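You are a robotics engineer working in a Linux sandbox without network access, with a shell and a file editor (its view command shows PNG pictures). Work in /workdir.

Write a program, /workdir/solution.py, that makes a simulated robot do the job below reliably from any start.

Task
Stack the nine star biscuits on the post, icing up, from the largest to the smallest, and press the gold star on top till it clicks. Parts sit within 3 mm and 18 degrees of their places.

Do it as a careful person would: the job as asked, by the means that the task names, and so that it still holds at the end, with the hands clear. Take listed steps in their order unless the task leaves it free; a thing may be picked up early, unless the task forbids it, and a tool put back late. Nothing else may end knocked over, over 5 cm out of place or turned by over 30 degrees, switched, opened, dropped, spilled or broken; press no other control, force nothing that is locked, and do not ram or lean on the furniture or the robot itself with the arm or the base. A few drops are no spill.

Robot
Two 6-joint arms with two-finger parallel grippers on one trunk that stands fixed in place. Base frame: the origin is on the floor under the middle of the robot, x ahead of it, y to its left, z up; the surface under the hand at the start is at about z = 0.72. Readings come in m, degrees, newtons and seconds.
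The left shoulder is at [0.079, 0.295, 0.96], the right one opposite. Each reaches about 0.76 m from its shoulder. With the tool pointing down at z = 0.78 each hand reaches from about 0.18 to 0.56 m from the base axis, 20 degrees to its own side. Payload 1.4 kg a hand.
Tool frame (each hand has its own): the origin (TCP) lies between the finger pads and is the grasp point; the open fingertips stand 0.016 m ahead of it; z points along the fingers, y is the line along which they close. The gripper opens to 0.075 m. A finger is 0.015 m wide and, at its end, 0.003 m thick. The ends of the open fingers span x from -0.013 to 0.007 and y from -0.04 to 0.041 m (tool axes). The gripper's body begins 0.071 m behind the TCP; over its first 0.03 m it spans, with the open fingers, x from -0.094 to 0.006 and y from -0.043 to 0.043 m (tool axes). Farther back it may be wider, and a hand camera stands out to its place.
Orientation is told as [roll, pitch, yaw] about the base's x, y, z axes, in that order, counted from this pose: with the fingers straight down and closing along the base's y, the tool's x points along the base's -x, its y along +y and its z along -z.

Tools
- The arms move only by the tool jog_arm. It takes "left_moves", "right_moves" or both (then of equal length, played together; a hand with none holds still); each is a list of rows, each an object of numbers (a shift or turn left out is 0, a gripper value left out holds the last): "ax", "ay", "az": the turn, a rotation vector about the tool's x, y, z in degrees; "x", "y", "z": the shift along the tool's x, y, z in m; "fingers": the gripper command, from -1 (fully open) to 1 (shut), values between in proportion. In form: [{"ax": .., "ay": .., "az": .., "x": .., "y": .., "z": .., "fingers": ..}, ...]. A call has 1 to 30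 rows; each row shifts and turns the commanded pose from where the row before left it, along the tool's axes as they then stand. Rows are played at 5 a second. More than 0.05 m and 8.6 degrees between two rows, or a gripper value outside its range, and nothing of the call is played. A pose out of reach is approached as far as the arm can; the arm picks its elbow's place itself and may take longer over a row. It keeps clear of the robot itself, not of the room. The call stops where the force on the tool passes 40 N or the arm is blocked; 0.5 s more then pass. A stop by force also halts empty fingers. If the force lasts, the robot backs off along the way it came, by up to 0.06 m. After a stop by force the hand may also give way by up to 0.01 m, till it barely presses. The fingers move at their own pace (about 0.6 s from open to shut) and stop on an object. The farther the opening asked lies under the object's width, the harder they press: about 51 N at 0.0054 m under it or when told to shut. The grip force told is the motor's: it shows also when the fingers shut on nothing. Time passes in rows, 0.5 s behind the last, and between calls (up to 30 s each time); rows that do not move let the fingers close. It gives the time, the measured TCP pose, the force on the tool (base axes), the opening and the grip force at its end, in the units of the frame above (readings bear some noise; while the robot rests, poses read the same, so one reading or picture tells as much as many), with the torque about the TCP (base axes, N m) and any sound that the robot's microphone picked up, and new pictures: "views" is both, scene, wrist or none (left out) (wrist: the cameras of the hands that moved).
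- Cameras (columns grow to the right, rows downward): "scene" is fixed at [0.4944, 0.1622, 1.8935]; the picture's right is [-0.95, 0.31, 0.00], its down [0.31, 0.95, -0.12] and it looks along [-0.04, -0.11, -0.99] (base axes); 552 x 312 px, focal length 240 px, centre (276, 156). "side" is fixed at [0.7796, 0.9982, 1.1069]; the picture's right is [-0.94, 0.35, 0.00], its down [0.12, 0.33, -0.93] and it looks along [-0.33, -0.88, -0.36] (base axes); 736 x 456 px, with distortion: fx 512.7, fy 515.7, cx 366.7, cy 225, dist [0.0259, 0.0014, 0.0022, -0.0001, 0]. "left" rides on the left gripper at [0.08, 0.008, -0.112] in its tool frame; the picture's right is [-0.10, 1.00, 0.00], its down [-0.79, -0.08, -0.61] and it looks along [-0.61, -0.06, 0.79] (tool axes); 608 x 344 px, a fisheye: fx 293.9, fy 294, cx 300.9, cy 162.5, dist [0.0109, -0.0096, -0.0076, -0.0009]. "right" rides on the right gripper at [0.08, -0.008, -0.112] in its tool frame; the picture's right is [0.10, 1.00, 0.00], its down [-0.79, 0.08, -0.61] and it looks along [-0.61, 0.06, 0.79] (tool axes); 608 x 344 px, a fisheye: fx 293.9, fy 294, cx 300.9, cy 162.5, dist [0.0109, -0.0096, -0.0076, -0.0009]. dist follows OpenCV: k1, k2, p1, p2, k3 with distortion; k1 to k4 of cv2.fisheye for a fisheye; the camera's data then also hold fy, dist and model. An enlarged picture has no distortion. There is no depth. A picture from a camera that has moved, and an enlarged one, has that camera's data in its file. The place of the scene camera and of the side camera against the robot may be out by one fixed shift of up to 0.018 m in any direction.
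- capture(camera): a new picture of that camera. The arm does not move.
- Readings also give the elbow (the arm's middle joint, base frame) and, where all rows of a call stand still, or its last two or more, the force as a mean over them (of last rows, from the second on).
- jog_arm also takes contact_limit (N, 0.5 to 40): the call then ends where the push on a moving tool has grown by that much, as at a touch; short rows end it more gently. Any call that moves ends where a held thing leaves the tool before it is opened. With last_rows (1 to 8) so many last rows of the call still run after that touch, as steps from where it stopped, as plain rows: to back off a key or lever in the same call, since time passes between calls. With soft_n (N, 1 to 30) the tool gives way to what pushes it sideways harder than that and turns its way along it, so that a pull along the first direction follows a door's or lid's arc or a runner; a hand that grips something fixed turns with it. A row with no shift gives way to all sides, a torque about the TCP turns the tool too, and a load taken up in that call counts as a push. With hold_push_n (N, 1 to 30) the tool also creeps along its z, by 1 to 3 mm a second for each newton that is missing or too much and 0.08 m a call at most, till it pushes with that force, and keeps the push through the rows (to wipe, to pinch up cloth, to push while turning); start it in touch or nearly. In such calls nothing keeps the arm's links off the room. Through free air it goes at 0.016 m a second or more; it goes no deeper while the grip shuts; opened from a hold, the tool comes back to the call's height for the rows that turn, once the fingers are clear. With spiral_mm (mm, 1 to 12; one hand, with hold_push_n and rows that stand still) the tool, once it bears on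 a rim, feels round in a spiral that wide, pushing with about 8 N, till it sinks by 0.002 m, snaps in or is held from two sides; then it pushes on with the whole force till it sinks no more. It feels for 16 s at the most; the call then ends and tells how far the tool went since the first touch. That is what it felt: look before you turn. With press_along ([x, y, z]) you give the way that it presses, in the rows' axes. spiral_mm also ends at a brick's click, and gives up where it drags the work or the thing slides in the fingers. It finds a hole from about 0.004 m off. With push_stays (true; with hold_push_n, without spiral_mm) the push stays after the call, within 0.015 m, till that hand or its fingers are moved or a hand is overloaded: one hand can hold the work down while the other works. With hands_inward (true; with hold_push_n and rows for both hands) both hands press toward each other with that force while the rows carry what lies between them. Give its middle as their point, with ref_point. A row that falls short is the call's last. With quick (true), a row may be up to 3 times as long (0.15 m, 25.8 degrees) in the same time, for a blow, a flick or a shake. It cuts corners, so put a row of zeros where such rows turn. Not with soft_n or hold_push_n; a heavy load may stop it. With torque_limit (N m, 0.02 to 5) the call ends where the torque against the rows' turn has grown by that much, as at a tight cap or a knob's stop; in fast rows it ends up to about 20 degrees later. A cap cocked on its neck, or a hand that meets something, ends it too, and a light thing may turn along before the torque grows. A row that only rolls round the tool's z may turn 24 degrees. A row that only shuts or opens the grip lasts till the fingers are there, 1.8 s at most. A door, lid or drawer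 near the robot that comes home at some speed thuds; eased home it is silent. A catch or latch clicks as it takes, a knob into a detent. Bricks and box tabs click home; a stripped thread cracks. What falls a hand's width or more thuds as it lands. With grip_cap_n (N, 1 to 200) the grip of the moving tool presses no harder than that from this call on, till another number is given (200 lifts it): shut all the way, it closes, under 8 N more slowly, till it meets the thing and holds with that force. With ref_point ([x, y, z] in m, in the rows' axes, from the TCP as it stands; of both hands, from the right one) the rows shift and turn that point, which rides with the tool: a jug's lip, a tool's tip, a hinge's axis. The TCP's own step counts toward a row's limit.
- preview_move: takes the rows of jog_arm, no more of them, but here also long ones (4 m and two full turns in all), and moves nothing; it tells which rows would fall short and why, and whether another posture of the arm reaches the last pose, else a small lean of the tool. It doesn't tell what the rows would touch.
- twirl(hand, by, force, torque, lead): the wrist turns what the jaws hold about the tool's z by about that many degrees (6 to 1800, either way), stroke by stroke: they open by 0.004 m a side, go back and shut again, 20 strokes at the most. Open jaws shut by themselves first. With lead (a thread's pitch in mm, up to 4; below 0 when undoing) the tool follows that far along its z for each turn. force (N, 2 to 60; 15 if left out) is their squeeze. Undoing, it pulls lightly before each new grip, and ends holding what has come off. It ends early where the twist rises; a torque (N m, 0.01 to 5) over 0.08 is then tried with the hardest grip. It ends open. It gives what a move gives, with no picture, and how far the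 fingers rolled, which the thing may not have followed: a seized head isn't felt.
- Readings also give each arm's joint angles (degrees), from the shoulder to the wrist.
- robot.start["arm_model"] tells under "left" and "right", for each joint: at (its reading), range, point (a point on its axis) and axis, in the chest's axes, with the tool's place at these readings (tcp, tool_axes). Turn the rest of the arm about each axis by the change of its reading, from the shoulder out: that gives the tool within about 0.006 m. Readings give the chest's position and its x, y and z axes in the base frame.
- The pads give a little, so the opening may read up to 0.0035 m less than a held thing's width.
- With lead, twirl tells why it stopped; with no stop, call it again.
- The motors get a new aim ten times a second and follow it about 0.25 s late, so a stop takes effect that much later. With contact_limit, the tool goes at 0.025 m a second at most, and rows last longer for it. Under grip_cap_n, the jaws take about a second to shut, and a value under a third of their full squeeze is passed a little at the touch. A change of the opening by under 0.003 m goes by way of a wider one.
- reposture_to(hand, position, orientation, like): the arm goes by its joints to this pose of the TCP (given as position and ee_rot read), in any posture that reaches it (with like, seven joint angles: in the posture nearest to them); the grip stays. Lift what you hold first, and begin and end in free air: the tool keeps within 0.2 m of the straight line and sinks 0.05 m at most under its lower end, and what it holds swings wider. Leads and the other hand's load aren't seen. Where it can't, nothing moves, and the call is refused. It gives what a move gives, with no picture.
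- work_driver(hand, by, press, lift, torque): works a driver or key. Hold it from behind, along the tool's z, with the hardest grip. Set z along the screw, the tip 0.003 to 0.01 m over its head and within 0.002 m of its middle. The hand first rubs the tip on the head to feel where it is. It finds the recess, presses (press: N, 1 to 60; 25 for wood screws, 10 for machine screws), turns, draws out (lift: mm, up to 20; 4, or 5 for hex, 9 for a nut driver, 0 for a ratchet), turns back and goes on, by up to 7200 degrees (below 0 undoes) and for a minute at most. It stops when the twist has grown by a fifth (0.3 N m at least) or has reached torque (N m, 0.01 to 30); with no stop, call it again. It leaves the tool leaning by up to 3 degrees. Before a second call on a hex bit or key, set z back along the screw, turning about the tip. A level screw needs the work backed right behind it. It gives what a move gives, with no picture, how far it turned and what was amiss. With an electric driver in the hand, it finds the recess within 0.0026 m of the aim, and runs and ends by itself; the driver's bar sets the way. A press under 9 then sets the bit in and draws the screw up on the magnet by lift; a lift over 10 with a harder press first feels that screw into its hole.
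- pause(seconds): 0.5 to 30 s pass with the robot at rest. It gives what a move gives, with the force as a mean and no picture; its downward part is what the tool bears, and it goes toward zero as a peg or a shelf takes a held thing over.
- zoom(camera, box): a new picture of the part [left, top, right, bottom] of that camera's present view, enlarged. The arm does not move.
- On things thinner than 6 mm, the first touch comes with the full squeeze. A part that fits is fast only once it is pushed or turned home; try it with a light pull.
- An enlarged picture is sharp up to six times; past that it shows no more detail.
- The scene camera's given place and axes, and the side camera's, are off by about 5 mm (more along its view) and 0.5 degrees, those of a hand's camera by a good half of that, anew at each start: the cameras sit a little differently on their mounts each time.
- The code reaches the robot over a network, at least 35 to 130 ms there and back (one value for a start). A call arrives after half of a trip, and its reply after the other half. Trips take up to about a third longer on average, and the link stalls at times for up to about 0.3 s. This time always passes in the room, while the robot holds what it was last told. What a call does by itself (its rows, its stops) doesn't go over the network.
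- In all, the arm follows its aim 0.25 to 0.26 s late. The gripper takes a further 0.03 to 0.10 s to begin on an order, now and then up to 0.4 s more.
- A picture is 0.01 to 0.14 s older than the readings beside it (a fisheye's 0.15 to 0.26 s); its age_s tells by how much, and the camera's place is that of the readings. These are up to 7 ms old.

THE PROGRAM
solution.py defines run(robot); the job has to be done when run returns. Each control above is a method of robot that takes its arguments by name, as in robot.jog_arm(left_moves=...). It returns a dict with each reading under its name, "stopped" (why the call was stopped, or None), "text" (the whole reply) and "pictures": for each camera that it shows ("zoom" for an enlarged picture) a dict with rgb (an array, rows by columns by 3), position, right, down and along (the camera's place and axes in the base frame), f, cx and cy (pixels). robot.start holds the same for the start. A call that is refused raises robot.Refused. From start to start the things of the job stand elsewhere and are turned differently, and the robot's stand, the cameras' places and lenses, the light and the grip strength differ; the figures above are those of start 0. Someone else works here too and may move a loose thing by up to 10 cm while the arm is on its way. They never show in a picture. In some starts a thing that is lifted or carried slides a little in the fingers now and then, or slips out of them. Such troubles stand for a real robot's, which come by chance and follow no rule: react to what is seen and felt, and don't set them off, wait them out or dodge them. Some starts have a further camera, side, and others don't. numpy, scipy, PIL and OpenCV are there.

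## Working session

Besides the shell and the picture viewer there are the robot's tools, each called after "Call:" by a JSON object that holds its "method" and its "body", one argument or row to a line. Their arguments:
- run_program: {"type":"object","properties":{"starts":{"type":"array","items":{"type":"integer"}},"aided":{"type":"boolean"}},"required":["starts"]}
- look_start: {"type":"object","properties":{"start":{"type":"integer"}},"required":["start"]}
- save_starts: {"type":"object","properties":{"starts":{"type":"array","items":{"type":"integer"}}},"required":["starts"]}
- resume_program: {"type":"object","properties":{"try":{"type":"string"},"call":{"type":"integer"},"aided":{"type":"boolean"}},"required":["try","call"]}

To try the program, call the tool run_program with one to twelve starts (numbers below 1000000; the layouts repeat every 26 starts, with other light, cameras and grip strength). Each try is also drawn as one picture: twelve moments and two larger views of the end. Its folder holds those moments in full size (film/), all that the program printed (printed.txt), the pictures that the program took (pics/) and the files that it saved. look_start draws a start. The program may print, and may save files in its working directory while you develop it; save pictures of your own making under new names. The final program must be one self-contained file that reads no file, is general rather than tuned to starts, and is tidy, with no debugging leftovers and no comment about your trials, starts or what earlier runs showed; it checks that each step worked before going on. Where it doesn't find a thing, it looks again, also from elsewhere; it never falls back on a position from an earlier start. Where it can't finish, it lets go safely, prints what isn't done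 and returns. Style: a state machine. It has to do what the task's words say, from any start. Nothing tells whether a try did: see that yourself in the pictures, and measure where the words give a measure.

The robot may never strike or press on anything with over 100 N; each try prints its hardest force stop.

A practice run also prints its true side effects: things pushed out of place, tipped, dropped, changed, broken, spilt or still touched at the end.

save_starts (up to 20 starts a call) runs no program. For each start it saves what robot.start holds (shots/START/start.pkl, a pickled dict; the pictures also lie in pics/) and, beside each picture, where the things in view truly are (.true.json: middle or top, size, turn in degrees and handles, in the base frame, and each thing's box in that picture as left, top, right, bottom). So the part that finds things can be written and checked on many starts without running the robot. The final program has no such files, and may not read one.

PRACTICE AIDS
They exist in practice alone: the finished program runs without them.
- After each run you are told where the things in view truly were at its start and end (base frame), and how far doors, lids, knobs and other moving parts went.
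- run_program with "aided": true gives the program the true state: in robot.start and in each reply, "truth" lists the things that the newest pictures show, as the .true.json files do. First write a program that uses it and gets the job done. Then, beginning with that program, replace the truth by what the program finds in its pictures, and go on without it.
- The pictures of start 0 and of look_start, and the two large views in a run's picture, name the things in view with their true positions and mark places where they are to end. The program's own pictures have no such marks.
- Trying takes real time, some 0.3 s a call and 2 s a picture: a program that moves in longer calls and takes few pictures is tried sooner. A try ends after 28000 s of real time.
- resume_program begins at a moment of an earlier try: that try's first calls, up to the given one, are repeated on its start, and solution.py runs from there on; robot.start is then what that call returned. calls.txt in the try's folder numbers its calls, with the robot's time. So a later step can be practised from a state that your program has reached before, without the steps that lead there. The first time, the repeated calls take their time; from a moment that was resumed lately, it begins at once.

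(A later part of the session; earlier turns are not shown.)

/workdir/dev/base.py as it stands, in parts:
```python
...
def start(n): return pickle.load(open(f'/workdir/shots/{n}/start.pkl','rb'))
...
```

```bash
cd /workdir; cat src/g_job.py; cat dev/wrap.py dev/x2.py dev/build.sh
```

```text
# ---------------------------------------------------------------- the job

HOLE_DEPTH = 0.005
HOLE_SPREAD = 0.0105
STAR_OPENING = 0.055
SETBACKS = 14


def in_hole(biscuit, azimuth, lean, rise=0.0):
    """The hand with its shut fingertips in a biscuit's hole, or so far above that."""
    twice = np.radians(2 * lean)
    inward = (0.0012 + HOLE_DEPTH * np.cos(twice)) * heading(azimuth) + HOLE_DEPTH * np.sin(twice) * UP
    return hand_pose(biscuit.p - inward + UP * rise, azimuth, lean)


def on_star(star, azimuth, lean, short=0.0):
    """The hand with its pads at the gold star's plate, clear of the socket."""
    rot = hand_pose(np.zeros(3), azimuth, lean).rot
    return Pose(star.p + UP * (0.031 + 0.25 * short) - short * heading(azimuth) - 0.006 * rot[:, 2], rot)


def before(pose, azimuth, back=0.02, rise=0.05):
    """Where the hand stops to look before it goes on to a pose."""
    return pose.shifted(UP * rise - back * heading(azimuth))


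class Job:
    """The state machine: each state does one step, checks it and gives the next state."""

    def __init__(self, robot):
        self.robot, self.table = robot, Table()
        self.arms = [Arm(robot, side) for side in ("left", "right")]
        self.arm, self.part, self.held = self.arms[0], None, None
        self.azimuth, self.lean, self.short = 0.0, 0.0, 0.0

    def run(self):
        state, setbacks = self.prepare, 0
        while state:
            try:
                state = state()
            except (Trouble, self.robot.Refused) as trouble:
                setbacks += 1
                print(f"{state.__name__}: {trouble}")
                state = self.survey if setbacks < SETBACKS else None

    def use(self, arm):
        for other in self.arms:
            if other is not arm:
                other.park()
        self.arm = arm

    # Finding one's way

    def prepare(self):
        for arm in self.arms:
            for reach, lean in ((0.5, 55), (0.42, 30), (0.56, 62)):
                arm.travel(hand_pose(np.array([reach, 0.3 * arm.sign, 0.95]), 0, lean))
                if arm.calibrate():
                    break
            arm.park()
        return self.survey

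    def survey(self):
        self.use(None)
        self.table.survey(self.robot)
        if self.table.stand is None:
            raise Trouble("the stand is not in sight")
        return self.inspect

    def lookout(self, azimuth, lean):
        """The hand's pose from which its camera sees the top of the stack and the post."""
        camera = (hand_pose(np.zeros(3), 0, lean) @ self.arm.mount).p
        height = POST_TOP + 0.04
        radius = tip_radius(max(self.table.count - 1, 0))
        away = (height + camera[2] - stack_top(self.table.count)) * np.tan(np.radians(lean + 7)) + 0.8 * radius
        back = np.clip(away + camera[0], 0.04, 0.16)
        return hand_pose(self.table.stand.p + UP * height - back * heading(azimuth), azimuth, lean)

    def look_at_stand(self):
        return self.arm.look(self.table.stand(UP * 0.1), 0.15)

    def inspect(self):
        """Looks at the stand from near by."""
        table = self.table
        self.use(min(self.arms, key=lambda arm: length(table.stand.p - arm.chain.shoulder)))
        arm = self.arm
        arm.travel(self.lookout(azimuth_of(table.stand.p - arm.chain.shoulder), 30))
        view = self.look_at_stand()
        stand = find_stand(view, table.count, table.stand, 0.05, arm.fingers_in(view))
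        if stand is None:
            raise Trouble("the stand is not where it was seen")
        stand = arm.level_by(stand)
        table.correct(stand)
        table.stand = stand
        if table.count == 0:
            view = arm.look(stand(UP * 0.03), 0.03)
            yaw = post_yaw(view, stand, arm.fingers_in(view))
            if yaw is not None:
                table.stand = Pose.flat(stand.p, yaw)
        return self.choose

    # The biscuits

    def corner_toward(self, arm, lean):
        """The cost and the azimuth of the best corner of the post for an arm to come along."""
        stand = self.table.stand
        nearest = stand.yaw + 60 * np.floor((azimuth_of(stand.p - arm.chain.shoulder) - stand.yaw) / 60)
        return min((self.table.cost(arm, [hand_pose(stand(UP * (POST_TOP + z)), azimuth, lean) for z in (0.06, 0.02)]), azimuth)
                   for azimuth in (nearest, nearest + 60))

    def plan_hole_grip(self, arms):
        """The cheapest way to take the biscuit by its hole: cost, arm, azimuth and lean."""
        biscuit, best = self.part.pose, (np.inf, None, 0.0, 0.0)
        corner = biscuit.yaw + hole_turn(self.table.count)
        for arm, lean in itertools.product(arms, (42, 36, 48, 30, 52)):
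            fixed = self.corner_toward(arm, lean)[0] + ((lean - 41) / 10) ** 2 + 0.3 * (arm is not self.arm)
            outward = azimuth_of(biscuit.p - arm.chain.shoulder)
            for askew, sixth in itertools.product((0, -10, 10, -20, 20), (0, -1, 1)):
                azimuth = outward + wrap(corner - outward, 60) + 60 * sixth + askew
                cost = fixed + (askew / 14) ** 2
                if cost < best[0]:
                    grip = in_hole(biscuit, azimuth, lean)
                    cost += self.table.cost(arm, [grip, before(grip, azimuth)], self.part)
                    best = min(best, (cost, arm, azimuth, lean), key=lambda plan: plan[0])
        return best

    def choose(self):
        if self.table.count == COUNT:
            return self.choose_star
        self.part = self.table.biscuit(self.table.count)
        if self.part is None:
            raise Trouble(f"biscuit {self.table.count + 1} is not in sight")
        _, arm, self.azimuth, self.lean = self.plan_hole_grip(self.arms)
        if arm is None:
            raise Trouble(f"biscuit {self.table.count + 1} is out of reach")
        self.use(arm)
        return self.approach

    def see_biscuit(self, reach):
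        rank = self.table.count
        view = self.arm.look(self.part.pose.p, tip_radius(rank) + reach + 0.005)
        seen = find_biscuit(view, rank, self.part.pose, reach, self.arm.fingers_in(view))
        if seen is None:
            raise Trouble(f"biscuit {rank + 1} is not where it was seen")
        self.part.pose = self.arm.level_by(seen)

    def approach(self):
        arm, expected = self.arm, self.part.pose
        arm.travel(before(in_hole(expected, self.azimuth, self.lean), self.azimuth))
        if arm.opening > 0.001:
            arm.set_opening(0.0)
        self.see_biscuit(0.04)
        cost, _, azimuth, lean = self.plan_hole_grip([arm])
        if cost == np.inf or abs(azimuth - self.azimuth) > 25 or apart(expected, self.part.pose) > 0.03:
            return self.choose
        self.azimuth, self.lean = azimuth, lean
        return self.pick

    def pick(self):
        """Puts the shut fingertips in the hole and spreads them, which spares the brittle points."""
        arm, rank = self.arm, self.table.count
        hover = in_hole(self.part.pose, self.azimuth, self.lean, 0.016 + max(0, self.lean - 44) * 0.0015)
        arm.reach(hover, 0.1, 0.003, 1)
        self.see_biscuit(0.01)
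        grip = in_hole(self.part.pose, self.azimuth, self.lean)
        arm.reach(grip, 0.03, 0.001, 4)
        arm.set_opening(HOLE_SPREAD)
        if not self.spread_in_hole():
            arm.set_opening(0.0)
            arm.slide(arm.pose.shifted(UP * 0.03))
            raise Trouble("the fingertips missed the hole")
        turn = wrap(self.azimuth - self.part.pose.yaw - hole_turn(rank), 60)
        self.held = grip.inverse() @ Pose.flat(self.part.pose.p - UP * 0.001, self.part.pose.yaw + turn)
        arm.slide(arm.pose.shifted(UP * 0.025), 0.06, 0)
        return self.carry

    def spread_in_hole(self):
        return 0.004 < self.arm.opening < HOLE_SPREAD - 0.0018

    def hand_for(self, shift):
        """The hand's pose that holds the biscuit level, turned to suit the post, at a shift from the stand."""
        turned = (hand_pose(np.zeros(3), self.azimuth, self.lean) @ self.held).yaw
        yaw = turned + wrap((self.table.stand @ seat(self.table.count)).yaw - turned, 60)
        return Pose.flat(self.table.stand.p + shift, yaw) @ self.held.inverse()

    def see_held(self, view):
        """Finds how the biscuit sits on the fingers now; gives the outlines of both."""
        arm, rank = self.arm, self.table.count
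        if not self.spread_in_hole():
            self.held = None
            raise Trouble(f"biscuit {rank + 1} slipped off the fingers")
        fingers = arm.fingers_in(view)
        seen = find_biscuit(view, rank, arm.pose @ self.held, 0.0, fingers)
        if seen is not None:
            self.held = arm.pose.inverse() @ seen
        return fingers + hulls_of(view, arm.pose @ self.held, biscuit_shape(rank))

    def carry(self):
        arm, table = self.arm, self.table
        self.azimuth = self.corner_toward(arm, self.lean)[1]
        arm.travel(self.lookout(self.azimuth, self.lean), 0.16)
        view = self.look_at_stand()
        stand = find_stand(view, table.count, table.stand, 0.05, self.see_held(view))
        if stand is None:
            raise Trouble("the stand is not where it was seen")
        table.stand = arm.level_by(stand)
        return self.thread

    def thread(self):
        """Lowers the hole over the pin and lets the biscuit slide down the post."""
        arm, table = self.arm, self.table
        arm.slide(self.hand_for(UP * (POST_TOP + THICK + 0.01 + 0.6 * tip_radius(table.count))), rest=2)
        view = arm.look(table.stand(UP * (POST_TOP + 0.015)), 0.065)
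        stand = find_pin(view, table.count, table.stand, self.see_held(view))
        if stand is None:
            raise Trouble("the pin is not under the biscuit")
        table.stand = Pose.flat(stand(UP * POST_TOP) - UP * POST_TOP, table.stand.yaw)
        for _ in range(4):
            arm.reach(self.hand_for(UP * (POST_TOP + THICK + 0.003)), 0.06, 0.0012, 3)
            view = arm.look(table.stand(UP * (POST_TOP - 0.005)), 0.06)
            aside = post_aside(view, table.count, table.stand, self.see_held(view))
            if aside is None:
                raise Trouble("the post is not under the biscuit")
            table.stand = table.stand.shifted(aside)
            if apart(arm.pose @ self.held, table.stand) < 0.0018:
                break
        if arm.reach(self.hand_for(UP * (POST_TOP + 0.0055)), 0.025, 0.0012, 3) > 0.003 or not self.spread_in_hole():
            raise Trouble("the hole did not go over the pin")
        self.see_threaded()
        arm.set_opening(0.002)
        if arm.opening > 0.004:
            arm.set_opening(0.008)
        self.held = None
        return self.check

    def see_threaded(self):
        pass

    def check(self):
        """Makes sure that the biscuit lies on the stack."""
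        arm, table = self.arm, self.table
        arm.travel(self.lookout(self.azimuth, self.lean))
        view = self.look_at_stand()
        stand = find_stand(view, table.count + 1, table.stand, 0.015, arm.fingers_in(view))
        stand = stand and arm.level_by(stand)
        if stand is None or abs(stand.p[2] - table.stand.p[2]) > 0.006 or abs(wrap(stand.yaw - table.stand.yaw, 60)) > 24:
            raise Trouble(f"biscuit {table.count + 1} does not lie on the stack")
        table.stand, table.count = stand, table.count + 1
        table.biscuits.remove(self.part)
        return self.choose

    # The gold star

    def choose_star(self):
        """Picks the arm and the way from which to look at the star."""
        self.part = self.table.star()
        if self.part is None:
            raise Trouble("the gold star is not in sight")
        self.part.pose = Pose.flat(self.part.pose.p * (1, 1, 0) + UP * TABLE, 0)
        plans = []
        for arm, lean, aside, back in itertools.product(self.arms, (36, 46, 54), (0, -35, 35), (0.03, 0.06)):
            azimuth = azimuth_of(self.part.pose.p - arm.chain.shoulder) + aside
            pose = before(hand_pose(self.part.pose.p, azimuth, lean), azimuth, back, 0.08)
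            plans.append((self.table.cost(arm, [pose]) + ((lean - 36) / 15) ** 2 + abs(aside) / 100 + 5 * back, arm, pose))
        _, arm, pose = min(plans, key=lambda plan: plan[0])
        self.use(arm)
        arm.travel(pose)
        arm.set_opening(STAR_OPENING)
        self.see_star(0.04, range(0, 180, 30))
        return self.approach_star

    def see_star(self, reach, turns=(0,)):
        view = self.arm.look(self.part.pose(UP * 0.022), 0.03 + reach)
        seen = find_star(view, self.part.pose, reach, self.arm.fingers_in(view), turns)
        if seen is None or seen.tilt > 15:
            raise Trouble("the gold star does not stand where it was seen")
        self.part.pose = self.arm.level_by(seen)

    def plan_star_grip(self, arms):
        """The cheapest way to take the star by its flat sides: cost, arm, azimuth, lean and how far short of its middle."""
        star, best = self.part.pose, (np.inf, None, 0.0, 0.0, 0.0)
        for arm, lean in itertools.product(arms, (32, 24, 40, 48, 55, 60, 63)):
            outward = azimuth_of(self.table.stand.p - arm.chain.shoulder)
            fixed = self.table.cost(arm, [on_star(Pose(self.table.stand(UP * z)), outward, lean) for z in (0.125, 0.16)])
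            fixed += ((lean - 32) / 15) ** 2 + 0.3 * (arm is not self.arm)
            outward = azimuth_of(star.p - arm.chain.shoulder)
            for askew, short, half in itertools.product((0, -15, 15, -30, 30, -45, 45, -60, 60), (0, 0.008, 0.013), (0, -1, 1)):
                azimuth = outward + wrap(star.yaw - outward, 180) + 180 * half + askew
                cost = fixed + (askew / 25) ** 2 + 200 * short
                if cost < best[0] and abs(azimuth - outward) < 110:
                    grip = on_star(star, azimuth, lean, short)
                    cost += self.table.cost(arm, [grip, before(grip, azimuth, 0.03, 0.04)], self.part)
                    best = min(best, (cost, arm, azimuth, lean, short), key=lambda plan: plan[0])
        return best

    def approach_star(self):
        _, arm, self.azimuth, self.lean, self.short = self.plan_star_grip(self.arms)
        if arm is None:
            raise Trouble("the gold star is out of reach")
        self.use(arm)
        arm.travel(before(on_star(self.part.pose, self.azimuth, self.lean, self.short), self.azimuth, 0.03, 0.04))
        arm.set_opening(STAR_OPENING)
        self.see_star(0.03)
        return self.pick_star

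    def pick_star(self):
        arm = self.arm
        arm.reach(before(on_star(self.part.pose, self.azimuth, self.lean, self.short), self.azimuth, 0.005, 0.008), 0.08, 0.003, 1)
        self.see_star(0.0)
        grip = on_star(self.part.pose, self.azimuth, self.lean, self.short)
        arm.reach(grip, 0.04, 0.001, 3)
        arm.set_opening(0.012)
        arm.set_opening(0.0)
        if not self.star_in_hand():
            arm.set_opening(STAR_OPENING)
            raise Trouble("the fingers did not take the gold star flat")
        self.held = arm.pose.inverse() @ Pose.flat(self.part.pose.p, self.azimuth)
        arm.slide(before(arm.pose, self.azimuth, 0.01, 0.03), 0.06, 0)
        return self.carry_star

    def star_in_hand(self):
        return 0.003 < self.arm.opening < 0.011


def run(robot):
    Job(robot).run()


# ---- development only
import pickle,functools,time as _time
np.set_printoptions(precision=1,suppress=True,linewidth=220)
LOG=[];_fit=fit;_fits=[];_T=[0.0]
def fit(*a,**k):
    r=_fit(*a,**k);_fits.append((a[1],r));return r
def _wrapfind(name):
    f=globals()[name]
    def g(view,*a,**k):
        _fits.clear();r=f(view,*a,**k)
        parts,best=max(_fits,key=lambda x:x[1].shares[0]*x[1].points[0]*len(x[0])) if _fits else ([],Fit(Pose()))
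        n=len(LOG);im=view.rgb[...,::-1].copy()
        for o,*_ in parts:
            for u in view.project(best.pose(o(view,best.pose)[0])): cv2.circle(im,(int(u[0]),int(u[1])),0,(255,0,255),-1)
        cv2.putText(im,f'{n} {name} {np.round(best.shares,2).tolist()} {"ok" if r is not None else "NONE"}',(3,im.shape[0]-8),0,0.6,(0,255,255),2)
        cv2.imwrite(f'ov_{n:03d}.jpg',im)
        enc=lambda x:('P',x.p,x.rot) if isinstance(x,Pose) else x
        LOG.append(dict(name=name,png=cv2.imencode('.png',view.rgb)[1],pose=enc(view.pose),f=view.f,centre=view.centre,a=[enc(x) for x in a],k=k,r=enc(r)))
        pickle.dump(LOG[-1],open(f'look_{n:03d}.pkl','wb'))
        guess=[x for x in a if isinstance(x,Pose)][0]
        off=Pose(UP*POST_TOP) if name in('find_stand','find_pin') else Pose()
        d=f'{((r@off).p-(guess@off).p)*1000} {turn_of(r.rot@guess.rot.T)}' if isinstance(r,Pose) else r*1000 if isinstance(r,np.ndarray) else r
        print(f'   [{n}] {name[5:]} {np.round(best.shares,2).tolist()} {int(best.points[0])} {d}')
        return r
    globals()[name]=g
for _n in ('find_biscuit','find_stand','find_pin','post_yaw','post_aside','find_star'): _wrapfind(_n)
_note=Arm.note
def _n2(self,reply):
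    _note(self,reply);_T[0]=reply.get('t',0);self.reply=reply
    if reply.get('heard') or reply.get('stopped'): print('   !!',reply.get('heard'),reply.get('stopped'))
Arm.note=_n2
_settle=Arm.reach
def _s2(self,goal,speed,within,tries):
    r=_settle(self,goal,speed,within,tries)
    if r>max(0.0015,within*1.3): print('   settle left',(goal.p-self.reading.p)*1000)
    return r
Arm.reach=_s2
_cal=Arm.calibrate
def _c2(self):
    m=self.mount.p;r=_cal(self);print('   calibrate',self.side,r,(self.mount.p-m)*1000);return r
Arm.calibrate=_c2
def _wrapstate(name):
    f=getattr(Job,name)
    @functools.wraps(f)
    def g(self):
        if name not in('choose',): print(f'{_T[0]:.0f}s {name} k={self.table.count} {self.arm.side if self.arm else None} az={self.azimuth:.0f} lean={self.lean} open={self.arm.opening*1000 if self.arm else 0:.1f} calls={CALLS[0]}')
        r=f(self)
        if name=='survey': print('   stand',self.table.stand.p*1000,'ranks',[float(round(p.rank,2)) for p in self.table.biscuits],'bare',[(round(p.area*1e6),round(p.glow,2),p.pose.p[:2].round(2).tolist()) for p in self.table.bare if p.area<0.007 and p.glow>0.2])
        return r
    setattr(Job,name,g)
for _n in [n for n in 'prepare survey search inspect choose approach pull pick carry thread check free choose_star approach_star pick_star carry_star set_star press finish recover give_up put_back'.split() if hasattr(Job,n)]: _wrapstate(_n)
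CALLS=[0]
class Counted:
    def __init__(s,r): s._r=r;s.start=r.start;s.Refused=r.Refused
    def __getattr__(s,n):
        f=getattr(s._r,n)
        def g(**k):
            CALLS[0]+=1;return f(**k)
        return g
def run(robot):
    Job(Counted(robot)).run();print('end',_T[0],CALLS[0])
def side(J,p,half=40):
    if 'side' in J.robot.start['pictures']:
        w=View(J.robot.start['pictures']['side']);J.robot.zoom(camera='side',box=w.box(w.project(p)[0],np.array([half*1.6,half])))
def far_test(J,part):
    T=J.table;rank=int(np.clip(round(part.rank),0,8));J.part=part
    arm=min(J.arms,key=lambda a:length(part.pose.p-a.chain.shoulder));J.use(arm);R=tip_radius(rank)
    out=azimuth_of(part.pose.p-arm.chain.shoulder)
    def look(reach):
        arm.travel(hand_pose(part.pose.p+UP*0.05-0.065*heading(out),out,48));T.count=rank;o=part.pose;J.see_biscuit(reach);T.count=0
        print('  at',part.pose.p*1000,round(part.pose.yaw),'moved',(part.pose.p-o.p)*1000,'dist',round(length((part.pose.p-arm.chain.shoulder)[:2])*1000))
    look(0.04);arm.set_opening(0)
    tip=out+wrap(part.pose.yaw-out,60)
    for lean in (46,48,50,52,54,56):
        g=hand_pose(part.pose.p-0.6*R*heading(tip),out,lean)
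        if arm.solve(g.shifted(UP*0.012)) is not None: break
    print('top press lean',lean)
    arm.reach(g.shifted(UP*0.008),0.06,0.0015,3);arm.slide(g.shifted(-UP*0.006),0.02);print('  gap',(arm.pose.p-g.p)*1000,arm.force)
    arm.look(part.pose.p,0.05)
    arm.follow([arm.aim.shifted(-0.004*i*heading(out)) for i in range(1,6)]);print('  gap',(arm.pose.p-g.p)*1000,arm.force)
    arm.slide(arm.pose.shifted(UP*0.03));look(0.03)
    notch=out+wrap(part.pose.yaw+30-out,60);az=out+np.clip(notch-out,-12,12)
    for lean in (44,46,48,50,52,54):
        g=hand_pose(part.pose.p-(0.6*R+0.006)*heading(az)-UP*0.009,az,lean)
        if arm.solve(g.shifted(UP*0.012)) is not None: break
    print('pinch lean',lean,'askew',notch-az)
    arm.set_opening(min(0.075,1.5*R+0.014))
    arm.reach(g.shifted(UP*0.016-0.008*heading(az)),0.06,0.002,2);arm.reach(g,0.03,0.001,3);arm.look(part.pose.p,0.06)
    arm.set_opening(0,grip_cap_n=2);print('  ',arm.opening,arm.reply.get(arm.side+'_finger_force'))
    for i in range(3): arm.play([{},{}]);print('  ',arm.opening,arm.reply.get(arm.side+'_finger_force'))
    arm.look(part.pose.p,0.06)
    arm.slide(arm.pose.shifted(-0.05*heading(out)+UP*0.002),0.03);print('  dragged',arm.opening,(arm.pose.p-g.p)*1000);arm.look(arm.pose(FINGERTIP),0.06)
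    arm.set_opening(0.075,grip_cap_n=200);part.pose=part.pose.shifted(-0.05*heading(out))
    arm.slide(arm.pose.shifted(UP*0.03));look(0.04)
def star_hand(J,z):
    turned=(hand_pose(np.zeros(3),J.azimuth,J.lean)@J.held).yaw
    return Pose.flat(J.table.stand.p+UP*z,turned)@J.held.inverse()
def held_star(J,view):
    arm=J.arm;f=arm.fingers_in(view);s=find_star(view,arm.pose@J.held,0,f)
    if s is not None: J.held=arm.pose.inverse()@s
    return f+hulls_of(view,arm.pose@J.held,STAR_SHAPE)
def push(J,limit=0.05,step=0.003):
    arm=J.arm;start=arm.pose;a0=arm.aim.p-arm.reading.p;arm.heard=''
    for i in range(22):
        st=arm.follow([arm.with_lag(Pose([*start.p[:2],arm.pose.p[2]-step],start.rot))])
        b=arm.pose@J.held if J.held else Pose(arm.pose(FINGERTIP))
        print('   push',(b.p-J.table.stand.p)*1000,'lag',(arm.aim.p-arm.reading.p-a0)*1000,'turn',turn_of(arm.pose.rot@start.rot.T),'F',arm.force)
        if st or 'click' in arm.heard or length(arm.aim.p-arm.reading.p-a0)>limit or abs(arm.force[2])>34: break
def carry_star(J):
    arm,T=J.arm,J.table;J.azimuth=azimuth_of(T.stand.p-arm.chain.shoulder)
    arm.travel(J.lookout(J.azimuth,J.lean).shifted(UP*0.01),0.16);view=J.look_at_stand()
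    T.stand=arm.level_by(find_stand(view,0,T.stand,0.05,held_star(J,view)))
    arm.slide(star_hand(J,POST_TOP+0.02),rest=2)
    for i in range(4):
        view=arm.look(T.stand(UP*(POST_TOP+0.008)),0.035);s=find_pin(view,0,T.stand,held_star(J,view))
        T.stand=Pose.flat(s(UP*POST_TOP)-UP*POST_TOP,T.stand.yaw);e=(arm.pose@J.held).p-T.stand(UP*POST_TOP);print('   off',e*1000)
        if i and length(e[:2])<0.001: break
        arm.reach(star_hand(J,POST_TOP+0.005),0.03,0.0007,3)
    side(J,T.stand(UP*0.15))
    print('   lower',arm.reach(star_hand(J,POST_TOP-0.004),0.02,0.001,2))
    view=arm.look(T.stand(UP*POST_TOP),0.035);held_star(J,view);side(J,T.stand(UP*0.15))
    if J.lean<45:
        push(J);view=arm.look(T.stand(UP*POST_TOP),0.035);held_star(J,view);side(J,T.stand(UP*0.15))
        arm.follow([arm.as_read(arm.pose).shifted(UP*0.002)],2)
    else: push(J,0.007,0.002)
    star=arm.pose@J.held;arm.set_opening(0.04);J.held=None
    view=arm.look(T.stand(UP*POST_TOP),0.035);star=find_star(view,star,0,arm.fingers_in(view));print('   released at',(star.p-T.stand.p)*1000,star.tilt);side(J,T.stand(UP*0.15))
    if J.lean>=45:
        arm.slide(arm.pose.shifted(UP*0.04))
        for J.lean in (12,16,20,25,30):
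            g=on_star(star,J.azimuth,J.lean)
            if arm.solve(g.shifted(UP*0.03)) is not None: break
        print('regrip lean',J.lean);arm.slide(g.shifted(UP*0.03-0.01*heading(J.azimuth)),0.06,2);J.part.pose=star;J.see_star(0.02);star=J.part.pose
        arm.reach(on_star(star,J.azimuth,J.lean),0.04,0.001,3);J.see_star(0);arm.reach(on_star(J.part.pose,J.azimuth,J.lean),0.04,0.001,3)
        T.stand=T.stand.shifted(J.part.pose.p-J.table.stand.p-UP*(star.p[2]-T.stand.p[2]))
        arm.set_opening(0.012);arm.set_opening(0);J.held=arm.pose.inverse()@J.part.pose;print('   open',arm.opening)
        push(J);view=arm.look(T.stand(UP*POST_TOP),0.035);held_star(J,view);side(J,T.stand(UP*0.15))
        arm.follow([arm.as_read(arm.pose).shifted(UP*0.002)],2);arm.set_opening(0.04)
    arm.slide(arm.pose.shifted(UP*0.04));side(J,T.stand(UP*0.15))
Job.carry_star=carry_star
def choose(J):
    far=[p for p in J.table.biscuits if min(length((p.pose.p-a.chain.shoulder)[:2]) for a in J.arms)>0.697 and p.rank>1]
    if far: return far_test(J,far[0])
    return J.choose_star
Job.choose=choose
SETBACKS=2
#!/bin/bash
# build.sh [extra files]: joins the sources (and any dev extras) into solution.py
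cd /workdir; cat src/[a-z]_*.py "$@" > solution.py; python3 -c "import ast;ast.parse(open('/workdir/solution.py').read())"
```

```bash
cd /workdir; cat dev/base.py; cat /tmp/t3.py /tmp/t4.py; head -50 runs/021_start2/printed.txt; nproc; cat shots/0/pics/000_scene.true.json | head -80
```

```text
import glob,pickle,json,sys,time
for f in sorted(glob.glob('/workdir/src/[a-z]_*.py')): exec(compile(open(f).read(),f,'exec'))
from PIL import Image
np.set_printoptions(precision=1,suppress=True,linewidth=220)
def start(n): return pickle.load(open(f'/workdir/shots/{n}/start.pkl','rb'))
def truth(n):
    T={}
    for f in glob.glob(f'/workdir/shots/{n}/pics/*.true.json'):
        d=json.load(open(f));d=d if isinstance(d,list) else d['things']
        for t in d: T[(t['name'],tuple(t['centre']))]=t
    T=list(T.values())
    B=sorted([t for t in T if 'iced' in t['name']],key=lambda t:-max(t['size'][:2]))
    one=lambda s:([t for t in T if s in t['name']]+[None])[0]
    return B,one('stand'),one('finial'),[t for t in T if 'sheet' in t['name']]
def picture(run,n,name='zoom'):
    f=glob.glob(f'/workdir/runs/{run}_*/pics/{n:03d}_{name}.json')[0];d=json.load(open(f));d['rgb']=np.array(Image.open(f[:-4]+'png').convert('RGB'));return d
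def draw(view,items):
    im=view.rgb[...,::-1].copy()
    for o,pose,col in items:
        for a in view.project(pose(o(view,pose)[0])): cv2.circle(im,(int(a[0]),int(a[1])),1,col,-1)
    return im
sys.path.insert(0,'/workdir/dev');from mont import mont
class Obj: pass
exec(open('/workdir/dev/base.py').read())
class R: pass
def hole_pose(bis,az,lean,h):
    L=np.radians(lean);d=0.005*(1/np.tan(L)-np.tan(L))/2
    return hand_pose(bis.p-d*heading(az)+UP*h,az,lean)
class P: pass
for n in (1,2,3,4,5,6,9,10,12,14,15,16,18,19,21,24,25):
    r=R();r.start=start(n);B,S,F,sh=truth(n);arms=[Arm(r,s) for s in('left','right')]
    T=Table();T.stand=Pose.flat([*(S['centre'][:2] if S else (0.47,0.0)),0.72],30)
    ps=[]
    for k,t in enumerate(B):
        p=P();p.pose=Pose.flat([*t['centre'][:2],t['foot_top_z'][1]],t['yaw']);p.rank=k;ps.append(p)
    f=P();f.pose=Pose(F['centre']);f.area=5e-4;f.glow=1;T.bare=[f]
    out=[];t0=time.time()
    for k in range(9):
        T.biscuits=ps[k:];T.count=k;p=ps[k];best=(np.inf,)
        for a in arms:
            for lean in (42,36,30,48,52):
                want=azimuth_of(T.stand.p-a.chain.shoulder)
                pc=min((T.cost(a,[hand_pose(T.stand.p+UP*z,az,lean) for z in (0.18,0.143)],p),az) for az in (-90,-30,30,90) if abs(wrap(az-want))<61)
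                want=azimuth_of(p.pose.p-a.chain.shoulder)
                for j,dl in itertools.product(range(6),(0,-10,10,-20,20)):
                    az=p.pose.yaw+hole_turn(k)+60*j+dl
                    if abs(wrap(az-want))>70 or length(p.pose.p-a.chain.shoulder)>0.8: continue
                    c=T.cost(a,[hole_pose(p.pose,az,lean,-0.005),hole_pose(p.pose,az,lean,0.045).shifted(-0.02*heading(az))],p)+pc[0]+((lean-41)/10)**2+(dl/14)**2
                    best=min(best,(c,a.side[0],lean,round(wrap(az-want)),dl))
        best[0]>1.1 and out.append(str(k)+':'+('XXXX' if best[0]==np.inf else f'{best[0]:.1f}{best[1]}{best[2]}/{best[3]}/{best[4]}'))
    print(n,' '.join(out),round(time.time()-t0,1))
exec(open('/workdir/dev/base.py').read())
for n in range(26):
    r=Obj();r.start=start(n);B,S,F,sh=truth(n);J=Job(r);T=J.table
    T.stand=Pose.flat([*(S['centre'][:2] if S else (0.47,0.0)),0.72],30);T.count=9
    f=Obj();f.pose=Pose.flat([*F['centre'][:2],F['foot_top_z'][0]],F['yaw']);f.area=5e-4;f.glow=1;T.bare=[f];J.part=f;J.arm=J.arms[1]
    t0=time.time();c,a,az,lean,short=J.plan_star_grip(J.arms)
    print(n,round(c,1),a and a.side,'az',round(az),'askew',round(wrap(az-F['yaw'],180)),'lean',lean,short,round(time.time()-t0,1))
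straight 13.777336056028531
40 0.635 read-aim [-2.1  0.1 -3.1] [-0.1  0.3 -0.2] q [63.7 44.7 31.8] ik [64.1 43.4 32.5] F [-3.3  0.2 -0.4] | []
40 0.642 read-aim [-0.1  0.1  2.6] [-0.1 -0.3 -0.2] q [66.7 37.9 35.1] ik [67.5 36.8 35.8] F [-4.2  0.1 -0.3] | []
40 0.649 read-aim [ 5.1 -0.4 18.2] [-0.2 -2.5 -0.1] q [69.9 29.1 38.5] ik [72.4 27.1 40.6] F [-3.8  0.6 -0.4] | []
40 0.656 read-aim [-33.8   3.  -56.8] [ 0.5  8.3 -0.1] q [75.7 29.9 42.7] ik None F [-22.5   3.    2.1] | ['right hand out of reach, approached as far as the arm can: row 1 (row 1: the arm is stretched; short by 0.004 m and 0.0 degrees)']
   !! None stopped in row 3 (right hand): the arm was blocked (hand on something outside); the commanded pose is now the measured one
40 0.663 read-aim [-44.2   5.2 -57.6] [-0.7  8.7  0.4] q [74.2 33.  41.4] ik None F [-26.9   3.2   6.9] | []
   !! None stopped in row 5 (right hand): the arm was blocked (hand on something outside); the commanded pose is now the measured one
40 0.67 read-aim [-60.8   5.7 -73.3] [-0.4 11.7  0.4] q [76.5 31.  44.1] ik None F [ 3.9 -0.5  1.4] | ['right hand out of reach, approached as far as the arm can: row 4 (row 4: the arm is stretched; short by 0.008 m and 1.0 degrees)']
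   !! None stopped in row 5 (right hand): the arm was blocked (hand on something outside); the commanded pose is now the measured one
40 0.677 read-aim [-75.2   7.5 -76.5] [-0.4 13.5  0.5] q [76.2 31.7 45.5] ik None F [-0.6  0.4  2.3] | ['right hand out of reach, approached as far as the arm can: row 4 (row 4: the arm is stretched; short by 0.008 m and 1.0 degrees)']
   !! None stopped in row 4 (right hand): the force on the tool passed its limit at 40 N (the readings are from after the stop); the commanded pose is now the measured one
40 0.684 read-aim [-96.2   8.7 -96.1] [ 0.  17.4  0.7] q [78.8 29.9 48.6] ik None F [-3.8  0.6  2. ] | ['right hand out of reach, approached as far as the arm can: row 3 (row 3: the arm is stretched; short by 0.006 m and 1.0 degrees)']
54 0.685 read-aim [ 1.   0.5 12.9] [-0.1 -1.5  0.1] q [63.5 51.  10. ] ik [65.3 49.5 11.2] F [-1.1  0.1 -0. ] | []
54 0.692 read-aim [ 2.4  0.3 15.9] [-0.2 -1.9  0.1] q [66.  45.9 12.2] ik [68.1 44.1 13.8] F [-3.3  0.2  0.1] | []
54 0.699 read-aim [ 2.2  0.3 15.8] [-0.2 -1.9  0.1] q [69.  39.9 15.1] ik [71.4 37.5 17.1] F [-3.9  0.5  0. ] | []
54 0.706 read-aim [ 7.6 -0.3 33.5] [-0.4 -4.1  0.1] q [72.5 30.6 18.9] ik [76.  28.2 21.8] F [-4.2  0.5  0.2] | []
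   !! None stopped in row 3 (right hand): the force on the tool passed its limit at 40 N (the readings are from after the stop); the commanded pose is now the measured one
54 0.713 read-aim [-34.7   2.5 -73.7] [0.4 9.2 0. ] q [80.7 29.9 24.5] ik None F [-24.    3.1   3.3] | []
   !! None stopped in row 5 (right hand): the force on the tool passed its limit at 40 N (the readings are from after the stop); the commanded pose is now the measured one
54 0.72 read-aim [-43.7   3.4 -68.3] [-0.4  9.  -0. ] q [78.2 33.8 22.9] ik None F [-4.3 -0.4  2.9] | ['right hand out of reach, approached as far as the arm can: row 5 (row 5: the arm is stretched; short by 0.01 m and 1.0 degrees)']
   !! None stopped in row 5 (right hand): the force on the tool passed its limit at 40 N (the readings are from after the stop); the commanded pose is now the measured one
54 0.727 read-aim [-59.7   6.2 -89.1] [ 0.  12.3  0.2] q [81.5 30.2 26.6] ik None F [ 4.3  0.6 -0.4] | ['right hand out of reach, approached as far as the arm can: row 5 (row 5: the arm is stretched; short by 0.011 m and 1.0 degrees)']
   !! None stopped in row 5 (right hand): the force on the tool passed its limit at 40 N (the readings are from after the stop); the commanded pose is now the measured one
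54 0.734 read-aim [-59.8   7.3 -71.3] [-0.2 10.1  0.3] q [79.6 31.2 25.4] ik None F [-6.1 -0.2  1.1] | ['right hand out of reach, approached as far as the arm can: row 4 (row 4: the arm is stretched; short by 0.008 m and 1.0 degrees)']
2
{"time_s": 0.0, "things": [{"name": "iced star biscuit", "centre": [0.564, -0.09, 0.73], "size": [0.116, 0.102, 0.012], "yaw": -65.0, "tilt": 0, "foot_top_z": [0.724, 0.736], "box": [238, 128, 261, 151]}, {"name": "iced star biscuit", "centre": [0.552, 0.522, 0.73], "size": [0.094, 0.108, 0.012], "yaw": 134.0, "tilt": 0, "foot_top_z": [0.724, 0.736], "box": [279, 252, 302, 275]}, {"name": "iced star biscuit", "centre": [0.641, 0.096, 0.726], "size": [0.099, 0.087, 0.012], "yaw": -124.0, "tilt": 0, "foot_top_z": [0.72, 0.732], "box": [235, 171, 255, 191]}, {"name": "iced star biscuit", "centre": [0.517, -0.297, 0.73], "size": [0.08, 0.091, 0.012], "yaw": 68.0, "tilt": 0, "foot_top_z": [0.724, 0.736], "box": [237, 90, 255, 107]}, {"name": "iced star biscuit", "centre": [0.376, -0.348, 0.726], "size": [0.083, 0.073, 0.012], "yaw": 50.0, "tilt": 0, "foot_top_z": [0.72, 0.732], "box": [262, 74, 278, 89]}, {"name": "iced star biscuit", "centre": [0.432, 0.364, 0.73], "size": [0.066, 0.074, 0.012], "yaw": 14.0, "tilt": 0, "foot_top_z": [0.724, 0.736], "box": [296, 214, 312, 229]}, {"name": "iced star biscuit", "centre": [0.525, 0.307, 0.73], "size": [0.066, 0.058, 0.012], "yaw": 69.0, "tilt": 0, "foot_top_z": [0.724, 0.736], "box": [275, 209, 288, 224]}, {"name": "iced star biscuit", "centre": [0.359, -0.002, 0.726], "size": [0.051, 0.058, 0.012], "yaw": 46.0, "tilt": 0, "foot_top_z": [0.72, 0.732], "box": [289, 138, 300, 150]}, {"name": "iced star biscuit", "centre": [0.436, 0.26, 0.73], "size": [0.05, 0.044, 0.012], "yaw": 63.0, "tilt": 0, "foot_top_z":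 [0.724, 0.736], "box": [291, 199, 301, 206]}, {"name": "gold star finial", "centre": [0.645, -0.346, 0.747], "size": [0.038, 0.022, 0.045], "yaw": -88.0, "tilt": 0, "foot_top_z": [0.724, 0.769]}, {"name": "biscuit tree stand", "centre": [0.47, 0.08, 0.79], "size": [0.112, 0.112, 0.14], "yaw": -90.0, "tilt": 0, "foot_top_z": [0.72, 0.86], "box": [266, 155, 289, 179]}, {"name": "baking sheet", "centre": [0.474, 0.409, 0.724], "size": [0.38, 0.22, 0.009], "yaw": -104.0, "tilt": 0, "foot_top_z": [0.72, 0.729], "box": [273, 193, 325, 278]}, {"name": "baking sheet", "centre": [0.539, -0.208, 0.724], "size": [0.38, 0.22, 0.009], "yaw": -85.0, "tilt": 0, "foot_top_z": [0.72, 0.729], "box": [214, 76, 281, 159]}]}
```

View /workdir/start0/pics/000_side.png

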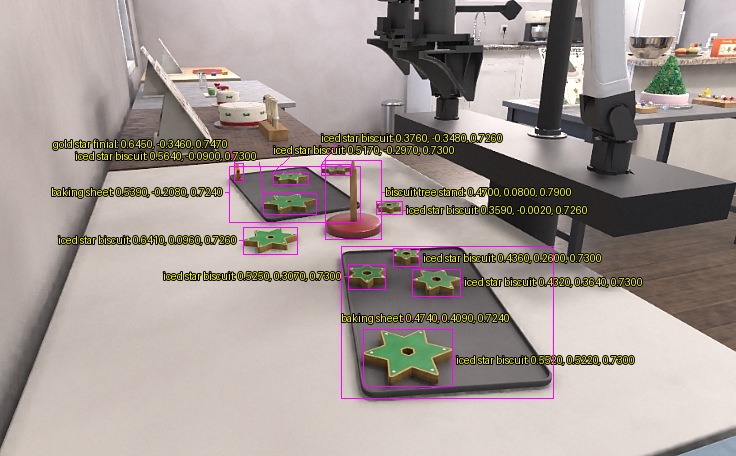

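```bash
cd /workdir; ls runs; grep -il "crack\|snap\|broke" runs/*/printed.txt runs/*/calls.txt; for f in $(grep -il "crack\|snap\|broke" runs/*/printed.txt); do echo == $f; grep -i -B3 -A1 "crack\|snap\|broke" $f | cut -c1-260 | head -40; done
```

```text
002_start1
004_start1
005_start1
006_start1
007_start1
008_start1
009_start1
010_start1
011_start1
012_start1
013_start1
014_start1
015_start1
016_start1
017_start1
018_start1
019_start18
020_start1
020_start19
020_start2
020_start7
021_start2
runs/014_start1/printed.txt
runs/015_start1/printed.txt
runs/016_start1/printed.txt
== runs/014_start1/printed.txt
7 notch 30 want -4.0 -10.5 tip [ -4.1  -0.4 -10.6] -> [ -3.9  -0.2 -10.6] open 0.0467 g 3.3
    lifted 0.0001 0.1 [  0.3   0.  -28.4] [ 0.1 -0.   0.1] rise 29
    [(10, 0.0001, 0.0, '')]
0 tips 40 broke at touch [-25.2  -0.5  -7.3] 0.0482 0.0
3 notch 22 want -5.0 -9.0 tip [-4.5  0.4 -9. ] -> [-4.8 -0.2 -9.7] open 0.0633 g 6.3
== runs/015_start1/printed.txt
0 tips 42 tip [-24.6   0.1  -6. ] -> [-24.7  -2.   -5.8] rear s 13.7 r-rn 8.9 [(0.0, 56.3), 'BROKE']
3 not found
--
4 notch 0 tip [ 5.5 -0.6  2.8] -> [ 6.9 -0.7  3.3] rear s -18.4 r-rn -1.4 [(42.1, 0.0), (42.0, 0.0)]
    lifted 0.0 41.7 [ -0.6  -2.8 -12.7] [-6.  -1.5  2.3] rise 14 None
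    lifted 0.0 41.7 [  1.7  -3.8 -38.1] [-6.4 -1.6  2.3] rise 40 None
2 tips 40 tip [-22.1   0.2  -5.5] -> [-15.5   2.5   4.7] rear s -2.3 r-rn -0.5 [(4.3, 50.7), (0.0, 37.7), 'BROKE']
6 not found
== runs/016_start1/printed.txt
0 40 tip [-49.8  -0.1 -10.9] -> [-49.1   0.3 -10.5] 62.3>62.0:0.0N(1.2s) 62.0>62.0:0.0N(1.0s) 61.7>62.0:0.2N(1.0s) 61.4>62.0:0.0N(1.0s) 61.1>62.0:0.0N(1.0s) 60.8>62.0:0.3N(1.0s) 60.5>60.8:2.8N(1.7s) 60.2>60.8:2.5N(1.0s) 59.9>59.5:0.0N(1.0s) BROKE
3 40 tip [-39.4  -0.  -11.1] -> [-36.3   3.   -8.3] 49.9>49.7:0.2N(1.2s) 49.6>49.7:0.1N(1.0s) 49.3>49.7:0.0N(1.0s) 49.0>49.7:0.1N(1.0s) 48.7>48.5:1.3N(1.5s) 48.4>48.5:1.0N(1.0s) 48.1>48.5:1.8N(5.8s) 47.8>48.5:1.7N(1.0s) 47.5>48.0:0.0N(1.5s) BROKE
7 40 tip [-23.7   0.7  -9.9] -> [-25.1  -0.8 -10.8] 33.3>33.0:0.0N(1.2s) 33.0>33.0:0.0N(1.0s) 32.7>33.0:0.1N(1.0s) 32.4>33.0:0.0N(1.0s) 32.1>33.0:0.1N(1.0s) 31.8>33.0:0.1N(1.0s) 31.5>31.7:3.1N(1.5s)
    lifted 0.0317 2.5 [0.3 0.3 0.1] [0.  0.  0.5] rise 11 None
    lifted 0.0317 2.9 [ 0.3  1.1 -0.1] [0.4 0.2 0.6] rise 40 None
    31.2>31.7:2.9N(1.0s) 30.9>30.8:0.1N(1.1s) BROKE
2 40 tip [-41.8   0.3 -10.1] -> [-41.3  -0.1  -9.5] 54.0>54.0:0.0N(1.2s) 53.7>54.0:0.1N(1.0s) 53.4>54.0:0.2N(1.0s) 53.1>54.0:0.0N(1.0s) 52.8>53.0:0.0N(1.5s) 52.5>53.0:0.1N(1.0s) 52.2>53.0:0.0N(1.0s) 51.9>53.0:0.1N(1.0s) 51.6>52.3:5.0N(1.7s) BROKE
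6 40 tip [-27.3   0.4  -9.5] -> [-26.2   2.1  -9.8] 37.5>37.3:0.1N(1.2s) 37.2>37.3:0.0N(1.0s) 36.9>37.3:0.0N(1.0s) 36.6>37.3:0.1N(1.0s) 36.3>36.1:1.3N(1.5s) 36.0>36.1:0.6N(1.0s) 35.7>38.4:0.0N(1.7s) BROKE
8 40 tip [-20.3  -0.6  -9.6] -> [-17.    0.6  -7.7] 29.2>28.9:0.1N(1.2s) 28.9>28.9:0.0N(1.0s) 28.6>28.9:0.1N(1.0s) 28.3>28.9:0.1N(1.0s) 28.0>28.9:0.0N(1.0s) 27.7>28.9:0.1N(1.0s) 27.4>27.7:2.7N(1.5s) 27.1>27.7:2.6N(1.0s) 26.8>27.7:3.2N(1.2s) BROKE
```

```bash
cd /workdir; cat runs/020_start19/printed.txt | cut -c1-200 | tail -40; python3 -c "
import pickle;s=pickle.load(open('shots/0/start.pkl','rb'));print(s['arm_model']['right'])"
```

```text
0s prepare k=0 left az=0 lean=0.0 open=75.1 calls=0
   calibrate left True [ 0.3 -1.2 -1.8]
   calibrate right True [ 1.2 -0.1  3.3]
15s survey k=0 left az=0 lean=0.0 open=75.1 calls=6
   stand [486.1  81.9 720. ] ranks [-0.09, 0.81, 2.02, 3.09, 4.08, 5.12, 5.9, 6.88, 7.81] bare [(999, 0.87, [0.27, -0.22])]
15s inspect k=0 None az=0 lean=0.0 open=0.0 calls=16
   [0] stand [0.79, 0.9] 173 [-14.9   0.3  -0.4] [0.1 0.7 0. ]
   [1] yaw [0.97] 470 31.16714651781365
   [2] biscuit [0.98] 351 [ 17.  -11.6  -2.4] [-0.5 -0.9  1.4]
  at [785.8 310.5 730.2] 1 moved [ 15.8 -10.9  -3.8] dist 726
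top press lean 52
  gap [ 3.6 -0.2  2. ] [ 1.3 -0.5  0.7]
  gap [-13.4  -0.8   1.8] [ 1.6 -0.2  1.3]
   [3] biscuit [0.98] 354 [-0.4 -2.4  0.8] [-0.   0.1 -0.1]
  at [785.5 308.2 731.1] 1 moved [-0.3 -2.4  0.9] dist 725
pinch lean 52 askew 17.565269723815547
   settle left [-0.9  0.2 -1.5]
   0.0357 5.0
   0.0357 5.8
   0.0357 5.3
   0.0357 5.7
  dragged 0.0357 [-48.5  -0.8  -0.8]
   [4] biscuit [0.98] 351 [ 7.   5.3 -0.7] [ -0.   -0.1 -18.1]
  at [742.5 312.  730.3] -17 moved [ 6.9  5.3 -0.7] dist 682
end 59.5 49
{'at': [42.08, 13.27, 0.0, 82.49, 84.15, 89.67, 42.09], 'range': [[-148.0, 173.0], [-88.0, 118.0], [0.0, 0.0], [2.0, 175.0], [-88.0, 88.0], [2.0, 178.0], [-118.0, 118.0]], 'point': [[0.06, -0.3, -0.0409], [0.0748, -0.2866, 0.0], [0.0748, -0.2866, 0.0], [0.1198, -0.246, 0.257], [0.3052, -0.0786, 0.2921], [0.3346, -0.0521, 0.2181], [0.3052, -0.0783, 0.1828]], 'axis': [[0.0, 0.0, 1.0], [-0.6701, 0.7422, 0.0], [0.0, 0.0, 0.0], [-0.6701, 0.7422, 0.0], [-0.6701, 0.7422, 0.0], [-0.7422, -0.6701, -0.0016], [-0.0026, 0.0053, -1.0]], 'slides': [False, False, False, False, False, False, False], 'tcp': [0.2609, -0.0776, 0.0519], 'tool_axes': [[-1.0, 0.0002, 0.0026], [0.0003, 1.0, 0.0053], [-0.0026, 0.0053, -1.0]]}
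```

```bash
cd /workdir; cat runs/014_start1/printed.txt | cut -c1-300; grep -n "grip_cap" dev/*.py | cut -c1-220; cat runs/013_start1/printed.txt | cut -c1-250 | head -50
```

```text
7 notch 30 want -4.0 -10.5 tip [ -4.1  -0.4 -10.6] -> [ -3.9  -0.2 -10.6] open 0.0467 g 3.3
    lifted 0.0001 0.1 [  0.3   0.  -28.4] [ 0.1 -0.   0.1] rise 29
    [(10, 0.0001, 0.0, '')]
0 tips 40 broke at touch [-25.2  -0.5  -7.3] 0.0482 0.0
3 notch 22 want -5.0 -9.0 tip [-4.5  0.4 -9. ] -> [-4.8 -0.2 -9.7] open 0.0633 g 6.3
    lifted 0.0619 4.4 [ 0.3  0.  -3.3] [ -0.2 -15.8  -0. ] rise 17
    drop 0.015 None
3 notch 22 want -5.0 -9.0 tip [-5.5 -0.3 -9.3] -> [ -4.6  -0.2 -10.5] open 0.0638 g 3.8
    lifted 0.0172 0.0 [ -0.5  -0.7 -32.6] [ 0.1 -0.  -0.1] rise 34
    drop 0.03 None
3 notch 22 want -5.0 -9.0 tip [-3.6  0.7 -7.3] -> [-5.3 -0.2 -6.4] open 0.0623 g 5.9
    lifted 0.0621 4.2 [ 0.3  0.  -2. ] [ -0.  -12.7   0. ] rise 61
    drop 0.06 None
3 notch 22 want -5.0 -9.0 tip [-4.6  0.1 -8.2] -> [-5.1 -0.2 -7.6] open 0.0627 g 6.1
    lifted 0.0621 4.4 [ 0.1  0.  -2. ] [ -0.  -12.7   0. ] rise 30
    [(10, 0.0, 35.6, '')]
2 tips 40 want -20.893600000000003 -5.0 tip [-20.4   0.1  -4.8] -> [-20.6   0.3  -4.5] open 0.0501 g 6.6
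    lifted 0.0501 6.3 None rise 30
    [(10, 0.04, 0.0, 'crash')]
6 notch 42 want -1.0 -11.0 tip [ -0.8  -0.1 -11. ] -> [-1.5  0.4 -3.3] open 0.0432 g 1.2
    lifted 0.0 20.2 [  5.6   2.  -29.3] [-0.2  0.1  1.4] rise 29
    [(10, 0.0, 20.5, '')]
1 not found
8 tips 40 want -14.938400000000001 -6.0 tip [-15.4  -0.6  -7.5] -> [-19.4  -0.3  -8.1] open 0.0277 g 3.4
    lifted 0.0277 4.2 [ 0.  -0.2 -0. ] [-0.1 -0.  -0.1] rise 27
    [(10, 0.0272, 9.2, ''), (13, 0.0272, 8.8, ''), (16, 0.027, 15.8, ''), (19, 0.027, 15.3, ''), (22, 0.027, 21.5, ''), (25, 0.027, 20.5, ''), (28, 0.0269, 26.2, 'crash')]
dev/e10.py:15:        wide={'tips':w+0.012,'notch':1.12*tip_radius(k)+0.024,'hole':0}[kind];wide=min(wide,0.075);a.set_opening(wide,grip_cap_n=200)
dev/e10.py:29:        elif kind=='notch': a.play([{"fingers":1},{},{}],grip_cap_n=hold);ok=log()
dev/e10.py:41:                a.play([{"fingers":1},{},{}],grip_cap_n=cap)
dev/e10.py:45:        a.set_opening(wide,grip_cap_n=200)
dev/e3.py:24:    a.set_opening(0,grip_cap_n=30);st(a,'closed');a.play([{},{}]);st(a,'closed')
dev/e4.py:15:    a.set_opening(min(0.075,(grip_width(k) if kind=='tips' else 1.15*tip_radius(k))+0.014),grip_cap_n=200)
dev/e4.py:24:        a.play([{"fingers":1},{},{}],grip_cap_n=cap)
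dev/e5.py:8:    a.slide(Pose(a.pose.p*[1,1,0]+UP*0.9,a.pose.rot),0.15);a.set_opening(0.075,grip_cap_n=200)
dev/e5.py:18:            a.play([{"fingers":1},{},{},{}],grip_cap_n=6)
dev/e5.py:24:            if (lean,depth)!=(leans[-1],depths[-1]): a.set_opening(min(0.075,op+0.012),grip_cap_n=200)
dev/e5.py:28:        a.play([{"fingers":1},{},{}],grip_cap_n=cap)
dev/e5.py:32:    a.set_opening(0.075,grip_cap_n=200)
dev/e6.py:8:        r=robot.jog_arm(right_moves=[{"fingers":1-2*op/0.075},{}],grip_cap_n=6);show(r)
dev/e7.py:12:    a.slide(Pose(a.pose.p*[1,1,0]+UP*0.9,a.pose.rot),0.15);a.set_opening(wide,grip_cap_n=200)
dev/e7.py:22:        a.play([{"fingers":1},{},{}],grip_cap_n=4)
dev/e7.py:24:        if h: print(k,kind,lean,'broke at touch',t0,op,gf);a.set_opening(wide,grip_cap_n=200);return
dev/e7.py:31:            a.play([{"fingers":1-2*wide/0.075},{},{},{}],grip_cap_n=200);print('    drop',drop,a.reply.get('heard'))
dev/e7.py:37:        a.play([{"fingers":1},{},{}],grip_cap_n=cap)
dev/e7.py:41:    a.set_opening(0.075,grip_cap_n=200)
dev/e7.py:49:        except AttributeError as e: print(k,'not found');a.set_opening(0.075,grip_cap_n=200)
dev/e8.py:15:    a.slide(Pose(a.pose.p*[1,1,0]+UP*0.9,a.pose.rot),0.15,0);a.set_opening(wide,grip_cap_n=200)
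dev/e8.py:26:            a.play([{"fingers":1},{},{}],grip_cap_n=cap)
dev/e8.py:42:    a.set_opening(min(0.075,a.opening+0.012),grip_cap_n=200)
dev/e8.py:50:        except AttributeError as e: print(k,'not found');a.set_opening(0.075,grip_cap_n=200)
dev/x2.py:28:    arm.set_opening(0,grip_cap_n=2);print('  ',arm.opening,arm.reply.get(arm.side+'_finger_force'))
dev/x2.py:32:    arm.set_opening(0.075,grip_cap_n=200);part.pose=part.pose.shifted(-0.05*heading(out))
208.7 [566.6 -14.3 742.2] [-3.1, -48.2, 39.1] 0.075 0.0 [-0.4, 0.7, 0.6] None None
212.0 [567.5 -14.7 742.6] [-3.5, -48.6, 39.1] 0.0497 0.2 [0.9, -0.6, 0.8] None None
215.0 [567.3 -14.6 742.5] [-3.4, -48.6, 39.0] 0.0445 0.2 [0.1, -0.1, -0.2] None None
217.5 [568.4 -14.3 743.4] [-3.4, -48.9, 39.0] 0.0396 0.5 [0.2, 0.2, -0.2] None None
219.5 [571.3 -12.6 746.4] [-3.6, -49.7, 39.2] 0.0357 0.6 [0.1, 0.0, 0.8] None None
221.7 [572.2 -11.9 749.2] [-3.7, -50.0, 39.3] 0.0319 0.9 [0.2, -0.1, 0.3] None None
```

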